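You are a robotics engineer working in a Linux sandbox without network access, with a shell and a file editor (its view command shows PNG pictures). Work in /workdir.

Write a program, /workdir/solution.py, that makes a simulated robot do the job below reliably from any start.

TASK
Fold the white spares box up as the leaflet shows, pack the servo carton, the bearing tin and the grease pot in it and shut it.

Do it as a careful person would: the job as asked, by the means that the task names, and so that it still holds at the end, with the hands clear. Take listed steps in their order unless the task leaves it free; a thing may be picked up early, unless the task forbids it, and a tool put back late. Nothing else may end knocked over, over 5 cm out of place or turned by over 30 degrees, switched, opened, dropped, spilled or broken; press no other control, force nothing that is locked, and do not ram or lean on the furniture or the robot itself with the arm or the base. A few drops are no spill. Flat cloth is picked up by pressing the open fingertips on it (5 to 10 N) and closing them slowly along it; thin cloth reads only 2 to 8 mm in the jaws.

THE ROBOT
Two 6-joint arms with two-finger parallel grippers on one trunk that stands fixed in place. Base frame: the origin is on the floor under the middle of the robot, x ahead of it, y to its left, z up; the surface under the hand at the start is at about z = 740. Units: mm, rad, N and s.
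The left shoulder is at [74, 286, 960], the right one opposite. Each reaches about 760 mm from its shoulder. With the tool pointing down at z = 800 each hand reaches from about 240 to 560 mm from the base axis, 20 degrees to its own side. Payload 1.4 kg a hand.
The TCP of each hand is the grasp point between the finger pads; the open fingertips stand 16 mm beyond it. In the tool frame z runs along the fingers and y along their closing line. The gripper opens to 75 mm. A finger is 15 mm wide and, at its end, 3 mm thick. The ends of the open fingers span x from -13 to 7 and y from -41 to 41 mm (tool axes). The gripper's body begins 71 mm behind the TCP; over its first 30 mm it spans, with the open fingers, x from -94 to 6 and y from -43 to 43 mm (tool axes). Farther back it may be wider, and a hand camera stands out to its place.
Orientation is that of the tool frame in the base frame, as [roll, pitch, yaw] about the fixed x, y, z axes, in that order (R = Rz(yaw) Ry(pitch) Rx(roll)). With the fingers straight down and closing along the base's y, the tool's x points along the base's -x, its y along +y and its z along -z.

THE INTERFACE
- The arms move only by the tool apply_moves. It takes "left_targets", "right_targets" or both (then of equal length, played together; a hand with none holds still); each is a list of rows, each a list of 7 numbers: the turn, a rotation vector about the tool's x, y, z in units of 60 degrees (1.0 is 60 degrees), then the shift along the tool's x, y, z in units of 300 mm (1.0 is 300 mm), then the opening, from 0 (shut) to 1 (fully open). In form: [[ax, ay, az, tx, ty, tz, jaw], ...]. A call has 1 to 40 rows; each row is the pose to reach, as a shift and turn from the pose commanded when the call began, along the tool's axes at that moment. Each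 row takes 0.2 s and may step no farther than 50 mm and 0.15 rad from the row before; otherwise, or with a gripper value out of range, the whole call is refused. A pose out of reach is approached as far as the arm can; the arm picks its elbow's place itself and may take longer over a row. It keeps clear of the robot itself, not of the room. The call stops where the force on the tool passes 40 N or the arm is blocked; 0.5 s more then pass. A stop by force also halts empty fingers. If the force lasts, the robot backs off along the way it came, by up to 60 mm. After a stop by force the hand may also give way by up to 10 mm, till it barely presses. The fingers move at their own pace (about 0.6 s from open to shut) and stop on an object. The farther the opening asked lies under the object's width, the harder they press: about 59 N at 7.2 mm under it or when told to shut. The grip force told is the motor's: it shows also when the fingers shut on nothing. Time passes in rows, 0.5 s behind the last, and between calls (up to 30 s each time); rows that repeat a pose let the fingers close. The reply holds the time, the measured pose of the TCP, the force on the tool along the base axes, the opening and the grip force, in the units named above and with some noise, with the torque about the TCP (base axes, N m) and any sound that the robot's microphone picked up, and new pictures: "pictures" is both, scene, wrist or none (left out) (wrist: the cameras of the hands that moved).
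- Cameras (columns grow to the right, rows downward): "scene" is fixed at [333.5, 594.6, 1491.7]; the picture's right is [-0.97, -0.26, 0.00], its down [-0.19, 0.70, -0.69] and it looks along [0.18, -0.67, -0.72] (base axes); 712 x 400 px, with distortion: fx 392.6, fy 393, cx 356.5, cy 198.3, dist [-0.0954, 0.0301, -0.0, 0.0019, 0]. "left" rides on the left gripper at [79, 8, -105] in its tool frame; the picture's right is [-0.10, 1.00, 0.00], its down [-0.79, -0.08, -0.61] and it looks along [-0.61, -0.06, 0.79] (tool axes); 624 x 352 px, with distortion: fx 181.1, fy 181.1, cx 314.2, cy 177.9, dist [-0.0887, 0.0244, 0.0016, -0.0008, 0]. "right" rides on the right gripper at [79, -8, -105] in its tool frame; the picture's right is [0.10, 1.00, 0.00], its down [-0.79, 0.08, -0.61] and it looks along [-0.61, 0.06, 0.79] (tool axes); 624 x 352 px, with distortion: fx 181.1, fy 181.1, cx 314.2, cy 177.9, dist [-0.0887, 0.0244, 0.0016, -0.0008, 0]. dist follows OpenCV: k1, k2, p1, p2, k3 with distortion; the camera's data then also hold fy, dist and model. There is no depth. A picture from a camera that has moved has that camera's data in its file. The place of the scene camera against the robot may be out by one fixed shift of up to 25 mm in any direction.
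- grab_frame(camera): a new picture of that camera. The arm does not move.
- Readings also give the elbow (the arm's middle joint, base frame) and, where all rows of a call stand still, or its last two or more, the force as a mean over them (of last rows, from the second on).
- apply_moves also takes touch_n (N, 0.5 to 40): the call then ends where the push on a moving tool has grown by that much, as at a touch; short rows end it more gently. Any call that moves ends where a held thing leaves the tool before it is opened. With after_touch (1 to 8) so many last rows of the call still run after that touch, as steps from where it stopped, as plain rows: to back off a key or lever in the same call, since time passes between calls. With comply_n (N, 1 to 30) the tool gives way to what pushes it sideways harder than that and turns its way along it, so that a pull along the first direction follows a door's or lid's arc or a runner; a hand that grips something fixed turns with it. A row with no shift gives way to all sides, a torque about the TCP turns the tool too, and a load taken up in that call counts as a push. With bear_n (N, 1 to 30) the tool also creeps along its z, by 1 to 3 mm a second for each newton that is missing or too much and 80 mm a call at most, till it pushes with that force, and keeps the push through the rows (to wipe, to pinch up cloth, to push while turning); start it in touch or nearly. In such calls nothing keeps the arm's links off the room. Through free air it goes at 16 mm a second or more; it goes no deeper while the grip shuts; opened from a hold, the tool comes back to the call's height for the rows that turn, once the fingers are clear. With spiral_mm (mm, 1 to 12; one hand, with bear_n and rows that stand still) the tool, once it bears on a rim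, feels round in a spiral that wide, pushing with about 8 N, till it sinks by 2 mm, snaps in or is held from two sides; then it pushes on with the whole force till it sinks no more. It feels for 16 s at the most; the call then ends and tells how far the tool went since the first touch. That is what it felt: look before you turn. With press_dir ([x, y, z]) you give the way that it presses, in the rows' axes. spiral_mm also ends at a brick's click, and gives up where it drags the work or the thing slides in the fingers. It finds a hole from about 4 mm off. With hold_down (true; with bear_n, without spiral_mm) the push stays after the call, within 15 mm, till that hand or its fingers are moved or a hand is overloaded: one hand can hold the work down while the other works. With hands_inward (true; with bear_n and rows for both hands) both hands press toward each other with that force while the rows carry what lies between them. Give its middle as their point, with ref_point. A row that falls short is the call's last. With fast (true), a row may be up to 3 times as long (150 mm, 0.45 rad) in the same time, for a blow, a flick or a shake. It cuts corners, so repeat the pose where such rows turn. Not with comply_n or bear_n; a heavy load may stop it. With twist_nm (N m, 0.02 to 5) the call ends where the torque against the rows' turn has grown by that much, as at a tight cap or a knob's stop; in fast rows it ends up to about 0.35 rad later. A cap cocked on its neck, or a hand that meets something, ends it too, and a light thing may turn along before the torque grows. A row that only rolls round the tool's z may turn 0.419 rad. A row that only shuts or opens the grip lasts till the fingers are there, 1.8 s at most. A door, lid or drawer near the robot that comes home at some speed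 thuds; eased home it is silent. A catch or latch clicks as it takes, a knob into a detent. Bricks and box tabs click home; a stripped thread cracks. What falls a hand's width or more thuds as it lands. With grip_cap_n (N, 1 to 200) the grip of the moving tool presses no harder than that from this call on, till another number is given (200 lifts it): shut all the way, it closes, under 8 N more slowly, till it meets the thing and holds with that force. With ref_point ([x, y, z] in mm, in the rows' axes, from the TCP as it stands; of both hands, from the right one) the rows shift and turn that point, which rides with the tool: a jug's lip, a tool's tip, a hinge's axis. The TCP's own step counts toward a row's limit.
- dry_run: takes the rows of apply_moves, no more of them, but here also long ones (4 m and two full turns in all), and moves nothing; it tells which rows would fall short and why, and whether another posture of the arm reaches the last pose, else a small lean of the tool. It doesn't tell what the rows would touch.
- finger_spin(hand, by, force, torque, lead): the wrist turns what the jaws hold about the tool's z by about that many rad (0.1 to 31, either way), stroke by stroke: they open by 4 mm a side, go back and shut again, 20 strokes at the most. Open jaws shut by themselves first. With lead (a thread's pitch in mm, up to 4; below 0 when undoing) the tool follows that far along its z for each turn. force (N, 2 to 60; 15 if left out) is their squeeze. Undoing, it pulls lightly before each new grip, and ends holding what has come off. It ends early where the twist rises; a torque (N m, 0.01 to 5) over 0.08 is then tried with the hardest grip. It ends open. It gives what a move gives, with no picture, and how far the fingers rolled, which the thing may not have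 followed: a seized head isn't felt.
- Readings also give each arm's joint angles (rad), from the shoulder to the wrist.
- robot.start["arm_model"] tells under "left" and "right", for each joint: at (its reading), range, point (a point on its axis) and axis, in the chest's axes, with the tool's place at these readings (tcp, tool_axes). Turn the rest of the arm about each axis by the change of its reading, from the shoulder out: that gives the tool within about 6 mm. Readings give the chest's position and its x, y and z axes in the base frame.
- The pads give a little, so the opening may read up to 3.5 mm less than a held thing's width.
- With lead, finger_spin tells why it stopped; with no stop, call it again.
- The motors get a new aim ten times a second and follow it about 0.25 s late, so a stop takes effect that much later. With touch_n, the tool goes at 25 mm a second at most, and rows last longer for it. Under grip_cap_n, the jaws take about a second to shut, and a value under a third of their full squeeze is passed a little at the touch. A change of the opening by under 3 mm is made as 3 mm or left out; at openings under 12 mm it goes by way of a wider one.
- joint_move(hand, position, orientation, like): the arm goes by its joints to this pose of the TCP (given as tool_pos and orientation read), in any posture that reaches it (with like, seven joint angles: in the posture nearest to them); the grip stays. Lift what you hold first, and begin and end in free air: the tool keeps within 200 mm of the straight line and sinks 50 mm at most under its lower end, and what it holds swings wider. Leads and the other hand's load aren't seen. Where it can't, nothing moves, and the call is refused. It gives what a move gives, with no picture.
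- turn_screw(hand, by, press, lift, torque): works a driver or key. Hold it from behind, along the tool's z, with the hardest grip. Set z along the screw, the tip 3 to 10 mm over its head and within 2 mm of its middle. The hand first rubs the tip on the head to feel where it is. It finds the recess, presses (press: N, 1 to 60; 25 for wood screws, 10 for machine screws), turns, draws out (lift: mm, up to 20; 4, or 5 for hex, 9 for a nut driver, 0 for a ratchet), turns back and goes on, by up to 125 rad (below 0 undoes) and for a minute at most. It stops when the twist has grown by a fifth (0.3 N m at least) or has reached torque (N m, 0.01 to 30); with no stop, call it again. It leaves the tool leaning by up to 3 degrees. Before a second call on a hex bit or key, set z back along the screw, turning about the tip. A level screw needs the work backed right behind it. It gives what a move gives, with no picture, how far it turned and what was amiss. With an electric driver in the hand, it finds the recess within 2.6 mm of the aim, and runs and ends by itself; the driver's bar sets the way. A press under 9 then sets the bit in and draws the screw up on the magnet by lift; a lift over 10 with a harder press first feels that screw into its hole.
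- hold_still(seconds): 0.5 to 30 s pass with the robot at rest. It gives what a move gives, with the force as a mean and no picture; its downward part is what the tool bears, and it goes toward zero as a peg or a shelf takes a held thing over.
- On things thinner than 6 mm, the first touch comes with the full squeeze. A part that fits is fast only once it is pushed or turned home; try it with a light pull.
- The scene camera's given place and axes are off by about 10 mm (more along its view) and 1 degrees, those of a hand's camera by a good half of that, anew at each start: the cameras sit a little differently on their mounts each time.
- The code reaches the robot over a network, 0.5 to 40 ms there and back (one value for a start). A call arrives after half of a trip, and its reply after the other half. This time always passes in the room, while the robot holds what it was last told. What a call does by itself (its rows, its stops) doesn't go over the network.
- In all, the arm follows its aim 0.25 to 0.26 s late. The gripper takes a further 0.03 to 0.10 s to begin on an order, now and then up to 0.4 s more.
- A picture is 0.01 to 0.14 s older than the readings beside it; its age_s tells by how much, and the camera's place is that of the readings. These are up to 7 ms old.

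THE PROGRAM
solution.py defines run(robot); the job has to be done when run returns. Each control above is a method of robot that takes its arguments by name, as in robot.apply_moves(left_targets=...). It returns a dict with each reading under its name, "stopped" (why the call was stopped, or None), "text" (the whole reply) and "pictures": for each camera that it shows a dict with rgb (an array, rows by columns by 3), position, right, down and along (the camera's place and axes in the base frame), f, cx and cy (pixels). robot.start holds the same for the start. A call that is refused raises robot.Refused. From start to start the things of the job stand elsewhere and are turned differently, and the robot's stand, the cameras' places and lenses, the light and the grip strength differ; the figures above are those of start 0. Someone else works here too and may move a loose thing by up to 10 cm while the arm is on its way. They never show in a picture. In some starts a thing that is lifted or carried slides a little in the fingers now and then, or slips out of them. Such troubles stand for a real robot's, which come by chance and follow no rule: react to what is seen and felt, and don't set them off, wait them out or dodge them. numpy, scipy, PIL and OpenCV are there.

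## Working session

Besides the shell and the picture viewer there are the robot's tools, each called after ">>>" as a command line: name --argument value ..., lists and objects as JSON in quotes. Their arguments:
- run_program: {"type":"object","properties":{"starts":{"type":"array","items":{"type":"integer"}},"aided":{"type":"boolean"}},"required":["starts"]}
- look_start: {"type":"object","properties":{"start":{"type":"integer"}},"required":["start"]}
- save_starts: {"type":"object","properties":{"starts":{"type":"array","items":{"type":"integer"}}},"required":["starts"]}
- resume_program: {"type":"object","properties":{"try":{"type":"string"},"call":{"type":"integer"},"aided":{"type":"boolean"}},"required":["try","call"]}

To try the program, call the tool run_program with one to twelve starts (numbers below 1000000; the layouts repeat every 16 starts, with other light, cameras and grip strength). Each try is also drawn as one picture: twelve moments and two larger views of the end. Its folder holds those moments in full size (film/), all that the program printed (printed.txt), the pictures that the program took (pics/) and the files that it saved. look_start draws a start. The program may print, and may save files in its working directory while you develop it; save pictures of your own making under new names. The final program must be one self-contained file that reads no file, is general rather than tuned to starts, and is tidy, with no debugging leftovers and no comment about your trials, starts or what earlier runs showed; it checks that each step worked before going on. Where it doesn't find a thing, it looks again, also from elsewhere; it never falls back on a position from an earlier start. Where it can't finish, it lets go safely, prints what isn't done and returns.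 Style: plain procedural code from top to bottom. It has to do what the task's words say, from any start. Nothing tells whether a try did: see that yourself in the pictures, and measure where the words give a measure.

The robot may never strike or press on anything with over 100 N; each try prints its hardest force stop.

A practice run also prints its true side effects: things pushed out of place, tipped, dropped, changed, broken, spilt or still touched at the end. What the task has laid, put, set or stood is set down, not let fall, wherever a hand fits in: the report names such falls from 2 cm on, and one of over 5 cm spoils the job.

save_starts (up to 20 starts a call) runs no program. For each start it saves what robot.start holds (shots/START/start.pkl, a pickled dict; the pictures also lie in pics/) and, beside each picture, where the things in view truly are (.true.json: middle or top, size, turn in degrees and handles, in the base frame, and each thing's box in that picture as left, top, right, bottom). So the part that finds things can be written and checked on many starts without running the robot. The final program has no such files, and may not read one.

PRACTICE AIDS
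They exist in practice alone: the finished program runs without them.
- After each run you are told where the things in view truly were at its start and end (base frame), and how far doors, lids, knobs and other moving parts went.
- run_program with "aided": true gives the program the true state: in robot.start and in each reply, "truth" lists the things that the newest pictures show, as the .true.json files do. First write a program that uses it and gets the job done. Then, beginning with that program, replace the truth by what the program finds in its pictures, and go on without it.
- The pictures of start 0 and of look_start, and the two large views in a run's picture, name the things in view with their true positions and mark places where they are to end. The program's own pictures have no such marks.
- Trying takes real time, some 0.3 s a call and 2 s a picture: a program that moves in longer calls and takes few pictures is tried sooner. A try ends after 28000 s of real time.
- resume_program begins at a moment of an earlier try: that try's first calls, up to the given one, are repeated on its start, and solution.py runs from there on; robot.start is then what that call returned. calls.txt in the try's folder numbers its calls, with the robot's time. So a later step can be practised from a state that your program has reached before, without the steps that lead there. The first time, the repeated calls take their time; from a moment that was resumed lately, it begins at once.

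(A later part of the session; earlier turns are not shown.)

```bash
cd /workdir && ls && wc src/*
```

```text
__pycache__
dev
mk.sh
o.sh
pics
rs.py
runs
s.py
shots
solution.py
src
start0
  402  2396 17987 src/a_core.py
  478  3342 24795 src/b_vision.py
  227  1181  9001 src/c_poses.py
  261  1693 12752 src/d_ready.py
  387  2608 18107 src/e_fold.py
  243  1468 10827 src/f_lid.py
   92   429  5397 src/z_dbg.py
 2090 13117 98866 total
```

```bash
cd /workdir && cat src/f_lid.py
```

```text
# ------------------------------------------------------------------- the lid

def lid_frame(back, lid):
    """Origin on the lid's crease; axes across the lid, along it and out of its inner face."""
    return vec(0, *(vec(74.1, 1.5) + 51 * way2(back))), about("x", back + lid)


def lid_slope():
    return fold("back") + fold("lid")


def raise_lid(end):
    """Tip the box to get a finger under its lid, and swing the lid and the back wall up."""
    hand, other = S["hands"]
    origin, axes = plan_frame()
    foot, first = vec(0, -75.6, 0), lid_slope()

    def grip(tilt, down=0.0):
        turn = about("x", tilt)
        return at(0, -70.6, 21, 0, (0, 0), 5, (0, 0, -down), frame=(origin + axes @ (foot - turn @ foot), axes @ turn))

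    def pose(y, z, forward=0.0, up=0.0):
        return at(0, y, z, 0, (0, -45), 0, (0, -forward, up))

    def pushing(degrees, force):
        (c, s), back = way2(degrees), min(degrees, 92)
        y, z = vec(74.1, 1.5) + 51 * way2(back) + 112 * way2(degrees) + 3 * vec(s, -c)
        return pose(y, z - 0.6 * max(45 - degrees, 0), force * s, force * c)

    pinch_front(0)
    travel({hand: [pose(335, 90)]})
    if first < 8:
        move({other: [grip(10)], hand: [pose(325, 10)]}, step=10)
    move({hand: [pose(325, 8), pose(250, 8)]}, step=15)
    tsay("  tilted")  #D
    move({other: [grip(0, 5)], hand: [pose(243, 18, 0, 0.6)]}, step=10)
    expect("back", 48, 20)
    expect("lid", 0.6 * max(end - 104, 0), 10)
    move({hand: [pushing(a, 1.7) for a in (25, 45, 60, 75)]}, step=20)
    steer(hand, [pushing(a, 2 if a < 95 else 2.7) for a in np.arange(end, 84, -12)[::-1]], 5, 2)
    move({hand: [pushing(a, 0) for a in (100, 85, 70, 55)] + [pose(235, 120), pose(270, 165), pose(265, 225)]}, step=20)
    tsay("  let go")  #D
    S["stage"] = "open"
    let_go(other)


def flatten_lid():
    """Lay the lid on the table again, to work on its flap."""
    hand, other = S["hands"]

    def pose(degrees, force=0.0):
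        c, s = way2(degrees)
        return at(0, 74 + 120 * c, 3 + 120 * s, 0, (0, -10), 0, (0, force * s, -force * c))

    first = max(fold("back") + 15, 30)
    pinch_front(0, 5)
    expect("back", 4, 12)
    travel({hand: [raised(pose(first), 215)]})
    move({hand: [pose(first)]})
    move({hand: [pose(a, force) for a, force in ((45, 0.5), (30, 1), (15, 2), (0, 4)) if a < first]}, step=12, rest=15)
    move({hand: [pose(15, 1), pose(30), pose(45), pose(62)]}, step=12)
    S["stage"] = "lid"
    let_go(other)


def fold_flap():
    hand, other = S["hands"]
    if fold("flap") < 15:
        expect("flap", 19, 15)
        nip(hand, (0, 262.6), (0, 1), 43.4, 0, (0, 0))
    else:
        hold(other, 0, 175, 0, (5, 28))
        bend_over(hand, other, "flap", (0, 262.6), (0, 1), 43.4, 0, (0, -10), 275, 170, 4)
    expect("back", fold("back"), 3)


def turn_box():
    park(S["hands"][0])
    slide_box(S["shut place"], 50)
    S["stage"] = "turned"
    expect("back", fold("back"), 7)
    expect("lid", fold("lid"), 5)


def on_wing(side, back, lid, wing, jaw, away=0.0, force=(0, 0, 0), cross=0.0, aside=0.0):
    """Fingers astride a wing, from the flap's end or (with cross) more from its outer edge."""
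    origin, axes = lid_frame(back, lid)
    out, along, (c, s) = vec(side * way2(wing)[0], 0, way2(wing)[1]), vec(0, 1, 0), way2(wing / 26 - 5 - cross)
    up, across = c * along - s * out, c * out + s * along
    tip = vec((87.2 + aside) * side, 106, 0) + 34 * out + away * up
    return placed(origin + axes @ tip, axes @ np.array([across, np.cross(-up, across), -up]).T, jaw, force)


def wings_in():
    return lid_slope() > 126 and min(fold("wing-"), fold("wing+")) > 75


def tuck_wings():
    """Take a wing in each hand, turn them in together, and carry the lid down till they are between the side walls."""
    hand, other = S["hands"]
    wing = {side: fold(panel("wing", side)) for side in (-1, 1)}
    sides, rest = {hand: -1, other: 1}, vec(fold("back"), fold("lid"))
    taken = rest + max(108 - rest.sum(), 0) * vec(0.8, 0.2)

    def hook(share, gap, up=0.0, pull=0.0):
        (origin, axes), (c, s) = lid_frame(*rest + share * (taken - rest)), way2(wing[-1])
        x, y, z = origin + axes @ vec(-87.2 - 35 * c, 120, 35 * s)
        return at(x - gap * s, y + gap * c, z - 14 + up, wing[-1], (0, 0), 60, (0, -pull, 0), 1)

    def both(folds, turned, jaw=0.0, away=0.0, force=(0, 0, 0)):
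        return {h: [on_wing(side, *folds, wing[side] + f * (90 - wing[side]), jaw, away, force) for f in turned]
                for h, side in sides.items()}

    def grasp(hand):
        move({hand: [on_wing(sides[hand], *taken, wing[sides[hand]], 0, 0, (0, -1.5 * (sides[hand] < 0), 0))]}, step=8, rest=4, grip_cap_n=40)
        tsay("  pinched j%.1f %s" % (opening(hand), ints((hand_pose(hand)[0] - aimed_pose(hand)[0]) @ plan_frame()[1])))  #D
        if not 0.8 < opening(hand) < 8:
            raise Trouble("the fingers did not get a wing")

    pinch_front(58, 5, -18)
    for name, spread in (("back", 20), ("lid", 20), ("wing-", 35), ("wing+", 35)):
        expect(name, fold(name), spread)
    if wing[-1] < 25:
        travel({hand: [hook(0, 14, 50)]})
        move({hand: [hook(0, 14), hook(0.35, 2, 0, 0.7), hook(0.7, 2, 0, 1.5)]}, step=12, rest=1)
        tsay("  hooked")  #D
        tip, tool, _, force = on_wing(-1, *taken, wing[-1], 0, 0, (0, -1.5, 0))
        move({hand: [(tip + 7 * unit(force), tool, 18, force)]}, step=8)
    else:
        travel({hand: [on_wing(-1, *rest, wing[-1], 45, 45, cross=45)]})
        move({hand: [on_wing(-1, *rest, wing[-1], 45, -5, cross=45)]}, step=15)
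        move({hand: [on_wing(-1, *rest, wing[-1], 0, -5, cross=45)]}, rest=5, grip_cap_n=12)
        tsay("  nipped j%.1f" % opening(hand))  #D
        move({hand: [on_wing(-1, *rest + f * (taken - rest), wing[-1], 0, -3, (0, -1.5 * f, 0), 45 * (1 - f))
                     for f in (0.25, 0.5, 0.75, 1)]}, step=10)
    grasp(hand)
    move({hand: [on_wing(-1, *taken, wing[-1], 0, 0, (0, -0.5, -2))]})
    let_go(other)
    travel({other: [at(150, -40, 150, 180, (0, 0), 40), on_wing(1, *taken, wing[1], 55, 50)]})
    move({other: [on_wing(1, *taken, wing[1], 55)]}, step=15)
    grasp(other)
    move(both(taken, (0, 1 / 3, 2 / 3, 1), force=(0, -0.3, -1)), step=10, rest=1)
    tsay("  twisted")  #D
    for folds in ((91, max(taken[1], 26)), (94, max(taken[1], 34)), (95, max(taken[1], 41)), (95, 48), (94, 55), (92, 62)):
        move(both(folds, (1,), force=(0, -0.7, -1.5)), step=8, rest=1)
        tsay("  %d,%d %s" % (*folds, " ".join("%s j%.1f" % (ints((hand_pose(h)[0] - aimed_pose(h)[0]) @ plan_frame()[1]), opening(h)) for h in S["hands"])))  #D
    move(both(folds, (1,)))
    move(both(folds, (1,), 14), rest=2, grip_cap_n=200)
    move({h: [on_wing(side, *folds, 90, 14, 30), on_wing(side, *folds, 90, 14, 34, aside=28)] for h, side in sides.items()}, step=10)
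    tsay("  off")  #D
    move({h: [raised(on_wing(side, 84, 45, 90, 14, 34, aside=35), 185)] for h, side in sides.items()})
    may_spring_back()
    for name, degrees, spread in (("back", 90, 4), ("lid", 60, 12), ("wing-", 88, 2), ("wing+", 88, 2)):
        know(name, degrees, spread)


def push_lid():
    """Cradle the corner of lid and flap between the fingers and push it down into the box."""
    hand, other = S["hands"]

    def cradle(total, down=0.0, out=0.0, width=26):
        elevation = np.interp(total, (145, 165, 180), (104, 112, 100))
        corner = vec(74.1, 52.5) + 137.5 * way2(total) + 2 * way2(total - 45)
        q, p = width * way2(total - elevation)
        y, z = corner + (q * way2(total + 90) - p * way2(total)) / 2 + out * way2(elevation)
        return at(0, y, z, 0, (0, elevation - 90), width, (0, 0.8 * (152 < total < 168), -down))

    park(other)
    total = lid_slope()
    expect("lid", 87, 15)
    expect("back", 90, 2)
    if total < 170:
        travel({hand: [cradle(total, out=45, width=40)]})
        move({hand: [cradle(total, out=8, width=36), cradle(total, 2)]}, step=10, rest=1)
        for slope, down in ((150, 4), (157, 4), (165, 5), (172, 6), (178, 7)):
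            if slope > total:
                move({hand: [cradle(slope, down)]}, step=8, rest=1)
                tsay("  %d %s" % (slope, ints((hand_pose(hand)[0] - aimed_pose(hand)[0]) @ plan_frame()[1])))  #D
        lift_off(hand, height=95)
    travel({hand: [at(0, -42, 95, 0, (0, 8))]})
    move({hand: [at(0, -42, 62, 0, (0, 8)), at(0, -42, 52, 0, (0, 8), 0, (0, 0, -10))]}, step=10, rest=10)
    tsay("  pressed %s" % ints(fingers(hand)))  #D
    lift_off(hand, height=120)


def shut_box():
    if not wings_in():
        return tuck_wings() if lies_at(S["shut place"], 22, 10) else turn_box()
    push_lid()


# -------------------------------------------------------------------- the job

def get_ready(robot):
    begin(robot)
    S["tag"] = "find"  #D
    find_blank(robot)
    meet_blank()
    survey([(30, 20, 80, 40, 0)])
    gauge()  #D
    S["tag"] = "clear"  #D
    clear_table()
    S["tag"] = "drag"  #D
    meet_blank()
    settle_blank()
    gauge()  #D
    observe()
    checkpoint("ready")  #D


def fold_body():
    for side in (1, -1):
        persist("fold up side wall %d" % side, lambda: fold(panel("side", side)) > 70, fold_side, side, tries=7)
        persist("slide the box back", lambda: lies_at(S["body place"], 14, 6), drag_blank, S["body place"])
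    persist("lift the edge of the front", lambda: front_edge()[1] > 14, lift_front_edge, tries=6)
    for end in (1, -1):
        persist("fold in the ears %d" % end, lambda: min(ear_angles(end)) >= 62, fold_ears, end)
    persist("raise the front", lambda: fold("front") > 24, raise_front, tries=7)
    persist("crease the top of the front", lambda: fold("top") > 30 and curl() > 48, crease_top)
    for side in (1, -1):
        if fold(panel("side", side)) < 77 and not rolled():
            attempt("set a side wall upright", right_side, side)
            observe()
    persist("roll the front over and lock it", locked, lock_front, tries=9)
    persist("press the back ears in", lambda: min(ear_angles(1)) > 88, press_ears)


def fold_lid():
    S["stage"] = "lid"
    persist("slide the box over", lambda: lies_at(S["lid place"], 20, 6), slide_box, S["lid place"], 0)
    persist("raise the back wall", lambda: fold("back") > 32, raise_lid, 112)
    persist("lay the lid down", lambda: fold("back") < 12, flatten_lid)
    persist("fold the flap", lambda: fold("flap") > 88, fold_flap, tries=7)
    persist("raise the lid", lambda: fold("back") > 32, raise_lid, 120)


def pack_and_shut():
    persist("turn the box", lambda: lies_at(S["shut place"], 14, 6), turn_box)
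    persist("pack the parts", lambda: all(map(inside, PARTS)), pack)
    persist("shut the lid", lambda: wings_in() and lid_slope() > 174, shut_box, tries=8)
    park(*HANDS)
```

```bash
cd /workdir && cat src/c_poses.py src/z_dbg.py
```

```text
# ---------------------------------------------------------- poses about the box
# These are given in the box frame with x away from the robot while the box lies flat.  Where
# the lid points to the right, everything is mirrored and the hands change roles.

def plan_frame(place=None):
    x, y, yaw = S["x"][PLACE] if place is None else place
    return vec(x, y, TABLE), rot(UP * yaw) @ np.diag([S["mirror"], 1, 1])


def placed(tip, tool, jaw, force=(0, 0, 0), frame=None):
    origin, axes = frame or plan_frame()
    return origin + axes @ tip, axes @ tool * vec(1, S["mirror"], 1), jaw, axes @ vec(*force)


def at(x, y, z, heading, lean=(0, 0), jaw=0.0, force=(0, 0, 0), pad=0, frame=None):
    """A hand's pose; with pad (1 or -1) the place is that of one finger."""
    tool = tool_axes(heading, lean)
    return placed(vec(x, y, z) - tool[:, 1] * pad * jaw / 2, tool, jaw, force, frame)


def fingers(hand, pad=0):
    """Where a hand's fingertips are in the box frame; with pad, one of them."""
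    (tip, tool), (origin, axes) = hand_pose(hand), plan_frame()
    return (tip + tool[:, 1] * pad * S["mirror"] * opening(hand) / 2 - origin) @ axes


def opening(hand):
    return S["reply"][hand + "_opening"]


def panel(name, side):
    """The name of the far (1) or near (-1) one of a pair of panels."""
    return name + ("+" if side * S["mirror"] > 0 else "-")


def table_place(x, y, degrees):
    """A place for the box, mirrored if need be."""
    return vec(x, y * S["mirror"], np.radians(90 + (degrees - 90) * S["mirror"]))


def way_to(goal, start=None):
    change = goal - (S["x"][PLACE] if start is None else start)
    return vec(*change[:2], wrap(change[2]))


def lies_at(goal, shift, degrees):
    change = way_to(goal)
    return np.hypot(*change[:2]) < shift and abs(change[2]) < np.radians(degrees)


def bearing(hand, point):
    """The direction (degrees) and distance of a point from an arm's foot."""
    out = point[:2] - S["model"][hand]["points"][0, :2]
    return np.degrees(np.arctan2(out[1], out[0])), np.linalg.norm(out)


def wrist_turn(hand, pose):
    """By how many degrees a hand with its fingers down is turned on its arm."""
    heading = np.arctan2(-pose[1][1, 0], -pose[1][0, 0])
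    return abs(np.degrees(wrap(heading - np.radians(bearing(hand, pose[0])[0]))))


def over(hand, x, y, z, turn=0.0, lean=(0, 0), jaw=JAW):
    """A pose over a point of the table that comes easily to the arm."""
    return vec(x, y, TABLE + z), tool_axes(bearing(hand, vec(x, y))[0] + turn, lean), jaw, np.zeros(3)


def raised(pose, height, jaw=None):
    """The pose at another height over the table, with no force."""
    return vec(*pose[0][:2], TABLE + height), pose[1], pose[2] if jaw is None else jaw, np.zeros(3)


def park(*hands):
    travel({hand: [over(hand, 330, 340 * SIDE[hand], 170)] for hand in hands})


def standing_by(hand):
    """A pose close by, but out of the other hand's way."""
    tip, *rest = viewpoint(hand)
    return (tip + vec(0, 80 * SIDE[hand], 0), *rest)


def come_over(hand, pose):
    """Bring a hand to a pose while the other makes room."""
    travel({other: [pose if other == hand else standing_by(other)] for other in HANDS})


def lift_off(*hands, height=85):
    """Stop pushing and go straight up."""
    move({hand: [(*aimed_pose(hand)[:3], np.zeros(3)), raised(aimed_pose(hand), height)] for hand in hands})


def let_go(hand, height=85):
    move({hand: [(*aimed_pose(hand)[:3], np.zeros(3))]})
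    move({hand: [(*aimed_pose(hand)[:2], 30, np.zeros(3))]}, rest=2, grip_cap_n=200)
    lift_off(hand, height=height)


def withdraw():
    """Whatever the hands were doing: slacken, open them a little and take them up."""
    for hand in sorted(HANDS, key=lambda hand: -hand_pose(hand)[0][2]):
        tip, tool = hand_pose(hand)
        loose = (tip, tool, min(opening(hand) + 14, JAW), np.zeros(3))
        for aside in (0, 50, 100):
            try:
                move({hand: [(*hand_pose(hand), *loose[2:])]}, rest=2, grip_cap_n=200)
                move({hand: [raised((tip + vec(0, aside * SIDE[hand], 0), *loose[1:]), max(tip[2] - TABLE + 45, 125))]})
                break
            except (Trouble, S["robot"].Refused):
                resync(hand)


def attempt(aim, step, *arguments):
    """Run a step; if it goes wrong, take the hands away.  Tells whether it ran through."""
    try:
        step(*arguments)
        return True
    except (Trouble, S["robot"].Refused) as trouble:
        print("While trying to %s: %s" % (aim, trouble))
        mishap(trouble)  #D
        withdraw()
        loosen_box(15, 5)
        return False


def hold(hand, x, y, heading, lean):
    """Press a flat panel to the table with closed fingers."""
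    pose = at(x, y, CARD + 1, heading, lean, 0, (0, 0, -16))
    come_over(hand, raised(pose, 85))
    move({hand: [raised(pose, -3), pose]})


def braced(hand, other, pose):
    """Move one hand while the other, which holds the box down, takes up half of its push."""
    tip, tool, jaw, force = aimed_pose(other)
    move({hand: [pose], other: [(tip, tool, jaw, force[:3] * UP - pose[3] * vec(0.5, 0.5, 0))]}, step=8, rest=1)


def steer(hand, poses, within=4.0, tries=3):
    """Follow poses against a load, adding the force that each miss shows to be lacking."""
    extra = np.zeros(3)
    for tip, tool, jaw, force in poses:
        for _ in range(tries):
            move({hand: [(tip, tool, jaw, force + extra)]}, step=8, rest=1)
            miss = tip - hand_pose(hand)[0]
            now, _, axes, points = forward(hand, S["aim"][hand])
            levers = np.cross(axes, now - points)
            tsay("  miss %s F%s j%.0f" % (ints(miss @ plan_frame()[1]), ints((force + extra) @ plan_frame()[1]), opening(hand)))  #D
            extra = extra + 0.8 * np.linalg.solve(levers.T @ (levers / STIFFNESS[:, None]), miss)
            extra *= min(1.0, 5 / (np.linalg.norm(extra) + 1e-9))
            if np.linalg.norm(miss) < within:
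                break


# ------------------------------------------------------- looking and checking

def viewpoint(hand, higher=0):
    """The pose from which a hand looks at the box in the present stage of the job."""
    lid_hand, front_hand = {
        "body": ((-35, 150, 125, 0, (0, -12)), (-35, -150, 130, 0, (0, 12))),
        "lid": ((20, 230, 120, 0, (0, -12)), (10, -110, 125, 0, (0, 12))),
        "open": ((-40, 330, 200, 0, (0, -15)), (20, -110, 135, 0, (0, 12))),
        "turned": ((-170, -10, 170, 75, (12, 0)), (170, -30, 170, 90, (-12, 0)))}[S["stage"]]
    pose = at(*(lid_hand if hand == S["hands"][0] else front_hand), JAW)
    return raised(pose, pose[0][2] - TABLE + higher)


def matched(found):
    return found[2] > max(100, 0.42 * found[3])


def may_spring_back():
    """Keep what is expected so far as a rival to what will be expected next."""
    S["rival"] = S["x"].copy(), S["cov"].copy()


def weigh_rival(shots):
    """The fit of the pictures; where there are two beliefs, the one that they bear out better is kept."""
    trials = []
    for S["x"], S["cov"] in [(S["x"], S["cov"])] + [S["rival"]] * bool(S["rival"]):
        loosen_box(3, 1.5)
        trials.append((fit(shots), S["x"], S["cov"]))
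    if S["rival"]: say("  rivals", [t[0][2:] for t in trials])  #D
    found, S["x"], S["cov"] = max(trials, key=lambda trial: trial[0][2] - 0.4 * trial[0][3])
    S["rival"] = None
    return found


def observe():
    """Take both hands back and find how the box lies and is folded; look from farther off if it is not there."""
    for higher in (0, 90, 40):
        if not attempt("look at the box", travel, {hand: [viewpoint(hand, higher)] for hand in HANDS}):
            continue
        shots = [snap(camera) for camera in HANDS + ("scene",) * (higher > 0)]
        for hand in HANDS:
            if np.abs(read_joints(hand) - S["aim"][hand]).max() > 0.04:
                say("  DESYNC", hand)  #D
                resync(hand)
        found = weigh_rival(shots)
        if not matched(found):
            loosen_box(60, 20)
            found = max([fit(shots, find_box(shot, range(-45, 46, 5))) for shot in shots], key=lambda found: found[2])
        found = judge(found)  #D
        if matched(found):
            S["x"], S["cov"] = found[:2]
            return
        for name in CREASES:
            expect(name, fold(name), 10 * (fold(name) > 10 or "ear" not in name))
    raise Trouble("the box was not found again")


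def persist(aim, done, step, *arguments, tries=5):
    """Repeat a step until the pictures show that its aim is reached."""
    if not aim.startswith(S.get("skip", "")): return  #D
    if S.get("skip") and not aim.startswith("slide the box o"): S["stage"] = S["stage0"]  #D
    S["tag"], S["skip"] = aim, ""  #D
    for _ in range(tries):
        if done():
            return checkpoint(aim)  #D
            return
        attempt(aim, step, *arguments)
        observe()
    if not done():
        raise Trouble("could not " + aim)
    checkpoint(aim)  #D


# ---- development only
import pickle, copy, time
np.set_printoptions(suppress=True)
LOG=[]; OUT=[]; SEEN={}; CK={}; TRUE={}; THINGS={}
FIX=True
def ints(v): return ','.join('%d'%round(float(a)) for a in v)
def note(kind,reply,shot=None,x=None):
    e={'kind':kind,'tag':S.get('tag'),'x':(S['x'] if x is None else x).copy(),'aim':dict(S['aim']),'stage':S.get('stage')}
    if reply is not None:
        e['reply']={k:v for k,v in reply.items() if k not in('pictures','text')}
        for t in reply.get('truth',[]):
            THINGS[t['name']]=t
            if 'now' in t and t['name'][17:] in NAMES: TRUE[NAMES[t['name'][17:]]]=t['now']
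        for k,v in reply.items():
            if (k in('heard','stopped') or 'out of reach' in k) and v: say('!!',k[:12],str(v)[:90])
    if kind=='snap': e['shot']={k:v for k,v in shot.items() if k not in('smooth','level','robot')}; e['cov']=S['cov'].copy()
    LOG.append(e)
def say(*a):
    OUT.append(' '.join(str(np.round(v,1)) if isinstance(v,(np.ndarray,float)) else str(v) for v in a))
def dump():
    pickle.dump({'ck':CK,'log':LOG,'S':{k:v for k,v in S.items() if k not in('robot','reply')}},open('log.pkl','wb'))
    open('out.txt','w').write('\n'.join(OUT)+'\n')
NAMES={'left side':'side-','right side':'side+','left front ear':'front ear-','right front ear':'front ear+','left back ear':'back ear-','right back ear':'back ear+','front wall':'front','wall top':'top','inner wall':'inner','back wall':'back','lid':'lid','lid flap':'flap','left lid wing':'wing-','right lid wing':'wing+'}
def short(k): return k.replace(' ear','E').replace('front','F').replace('back','B').replace('side','S').replace('wing','W').replace('inner','I').replace('top','T')
def tsay(label):
    b=THINGS.get('white spares box'); now={k:round(v) for k,v in TRUE.items()}
    if b: now['box']='%d,%d,%d,%d'%(b['centre'][0],b['centre'][1],b['yaw'],b['tilt'])
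    ch={k:v for k,v in now.items() if (v!=SEEN.get(k) if k=='box' else abs(v-SEEN.get(k,0))>1)}; SEEN.update(ch)
    say(label,'|',' '.join('%s=%s'%(short(k),v) for k,v in sorted(ch.items())))
def tplace(t):
    p=vec(*t['centre'][:2],np.radians(t['yaw']))
    if 'gauge' not in S: return p
    a,b=S['gauge']; d=wrap(b[2]-a[2]); return vec(*(b[:2]+rot(UP*d)[:2,:2]@(p-a)[:2]),p[2]+d)
def gauge():
    if 'white spares box' in THINGS:
        S.pop('gauge',None); S['gauge']=(tplace(THINGS['white spares box']),S['x'][PLACE].copy()); say('gauge',ints(way_to(S['gauge'][1],S['gauge'][0])*(1,1,57.3)),'at',ints(S['gauge'][1]*(1,1,57.3)))
def spotted(name,found):
    if name in THINGS:
        d=found[0]-tplace(THINGS[name]); say('  seen',name,ints(found[0][:2]),'err',ints(d[:2]),'%d'%((np.degrees(d[2])+90)%180-90) if 'cart' in name else '','e%.1f'%found[1])
def judge(found):
    x=found[0]; note('fit',None,x=x); o='OBS t%d %d/%d'%(S['reply'].get('clock',0),found[2],found[3])
    if 'white spares box' in THINGS:
        e=way_to(x[PLACE],tplace(THINGS['white spares box'])); bad={k:np.degrees(x[FOLD+CREASES.index(k)])-v for k,v in TRUE.items()}
        o+=' err '+ints(e*(1,1,57.3))+' '+' '.join('%s%+d'%(short(k),v) for k,v in bad.items() if abs(v)>3.5)
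        wrong=[k for k,v in bad.items() if abs(v)>(22 if k in('top','inner') else 12)]
        if wrong or np.hypot(*e[:2])>12:
            o+=' VIS!'
            if FIX:
                for k,v in TRUE.items(): x[FOLD+CREASES.index(k)]=np.radians(v)
                if np.hypot(*e[:2])>12: x[PLACE]-=e
                found=(x,found[1],1000,1000)
    tsay(o); return found
def mishap(t):
    import traceback; tsay('TROUBLE %s %s'%(str(t)[:110],[(f.name,f.lineno) for f in traceback.extract_tb(t.__traceback__)][1:3]))
    if 'truth' in S['robot'].start:
        for h in HANDS: snap(h)
    if globals().get('ONCE'): raise KeyboardInterrupt
class Counted:
    def __init__(s,r,n): s.r=r; s.n=n; s.Refused=r.Refused; s.start=r.start
    def __getattr__(s,k):
        f=getattr(s.r,k)
        def g(**kw):
            r=f(**kw); s.n+=1
            return r
        return g
def checkpoint(name):
    if 'RESUME' in globals() and S['robot'].n==N0[0]: return
    CK[name]=(S['robot'].n,copy.deepcopy({k:({a:b for a,b in v.items() if a!='pictures'} if k=='reply' else v) for k,v in S.items() if k!='robot'}),dict(TRUE),dict(THINGS))
    say('CK',name,S['robot'].n); dump()
    if name==globals().get('STOP'): raise KeyboardInterrupt
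N0=[0]
def go(prefix):
    S['skip']=prefix; S['stage0']=S['stage']; fold_body(); fold_lid(); pack_and_shut()
def job(robot):
    get_ready(robot); fold_body(); fold_lid(); pack_and_shut()
def run(robot):
    t0=time.time()
    try:
        if 'RESUME' in globals():
            import base64
            n,st,tr,th=pickle.loads(base64.b64decode(RESUME)); S['rival']=None; S.update(st); TRUE.update(tr); THINGS.update(th); S['robot']=Counted(robot,n); N0[0]=n
            exec(ENTRY,globals())
        else: job(Counted(robot,0))
        tsay('DONE')
    except KeyboardInterrupt: pass
    except Exception as e:
        import traceback; say('EXC',repr(e)[:150],[(f.name,f.lineno) for f in traceback.extract_tb(e.__traceback__)][1:])
        try: S['tag']='exc'; [snap(c) for c in HANDS+('scene',)]; tsay('at exc')
        except Exception: pass
    say('END wall %d cpu %d clock %d'%(time.time()-t0,time.process_time(),S['reply'].get('clock',0)),' '.join('%s=%d'%(short(k),v) for k,v in sorted(TRUE.items()))); dump()
```

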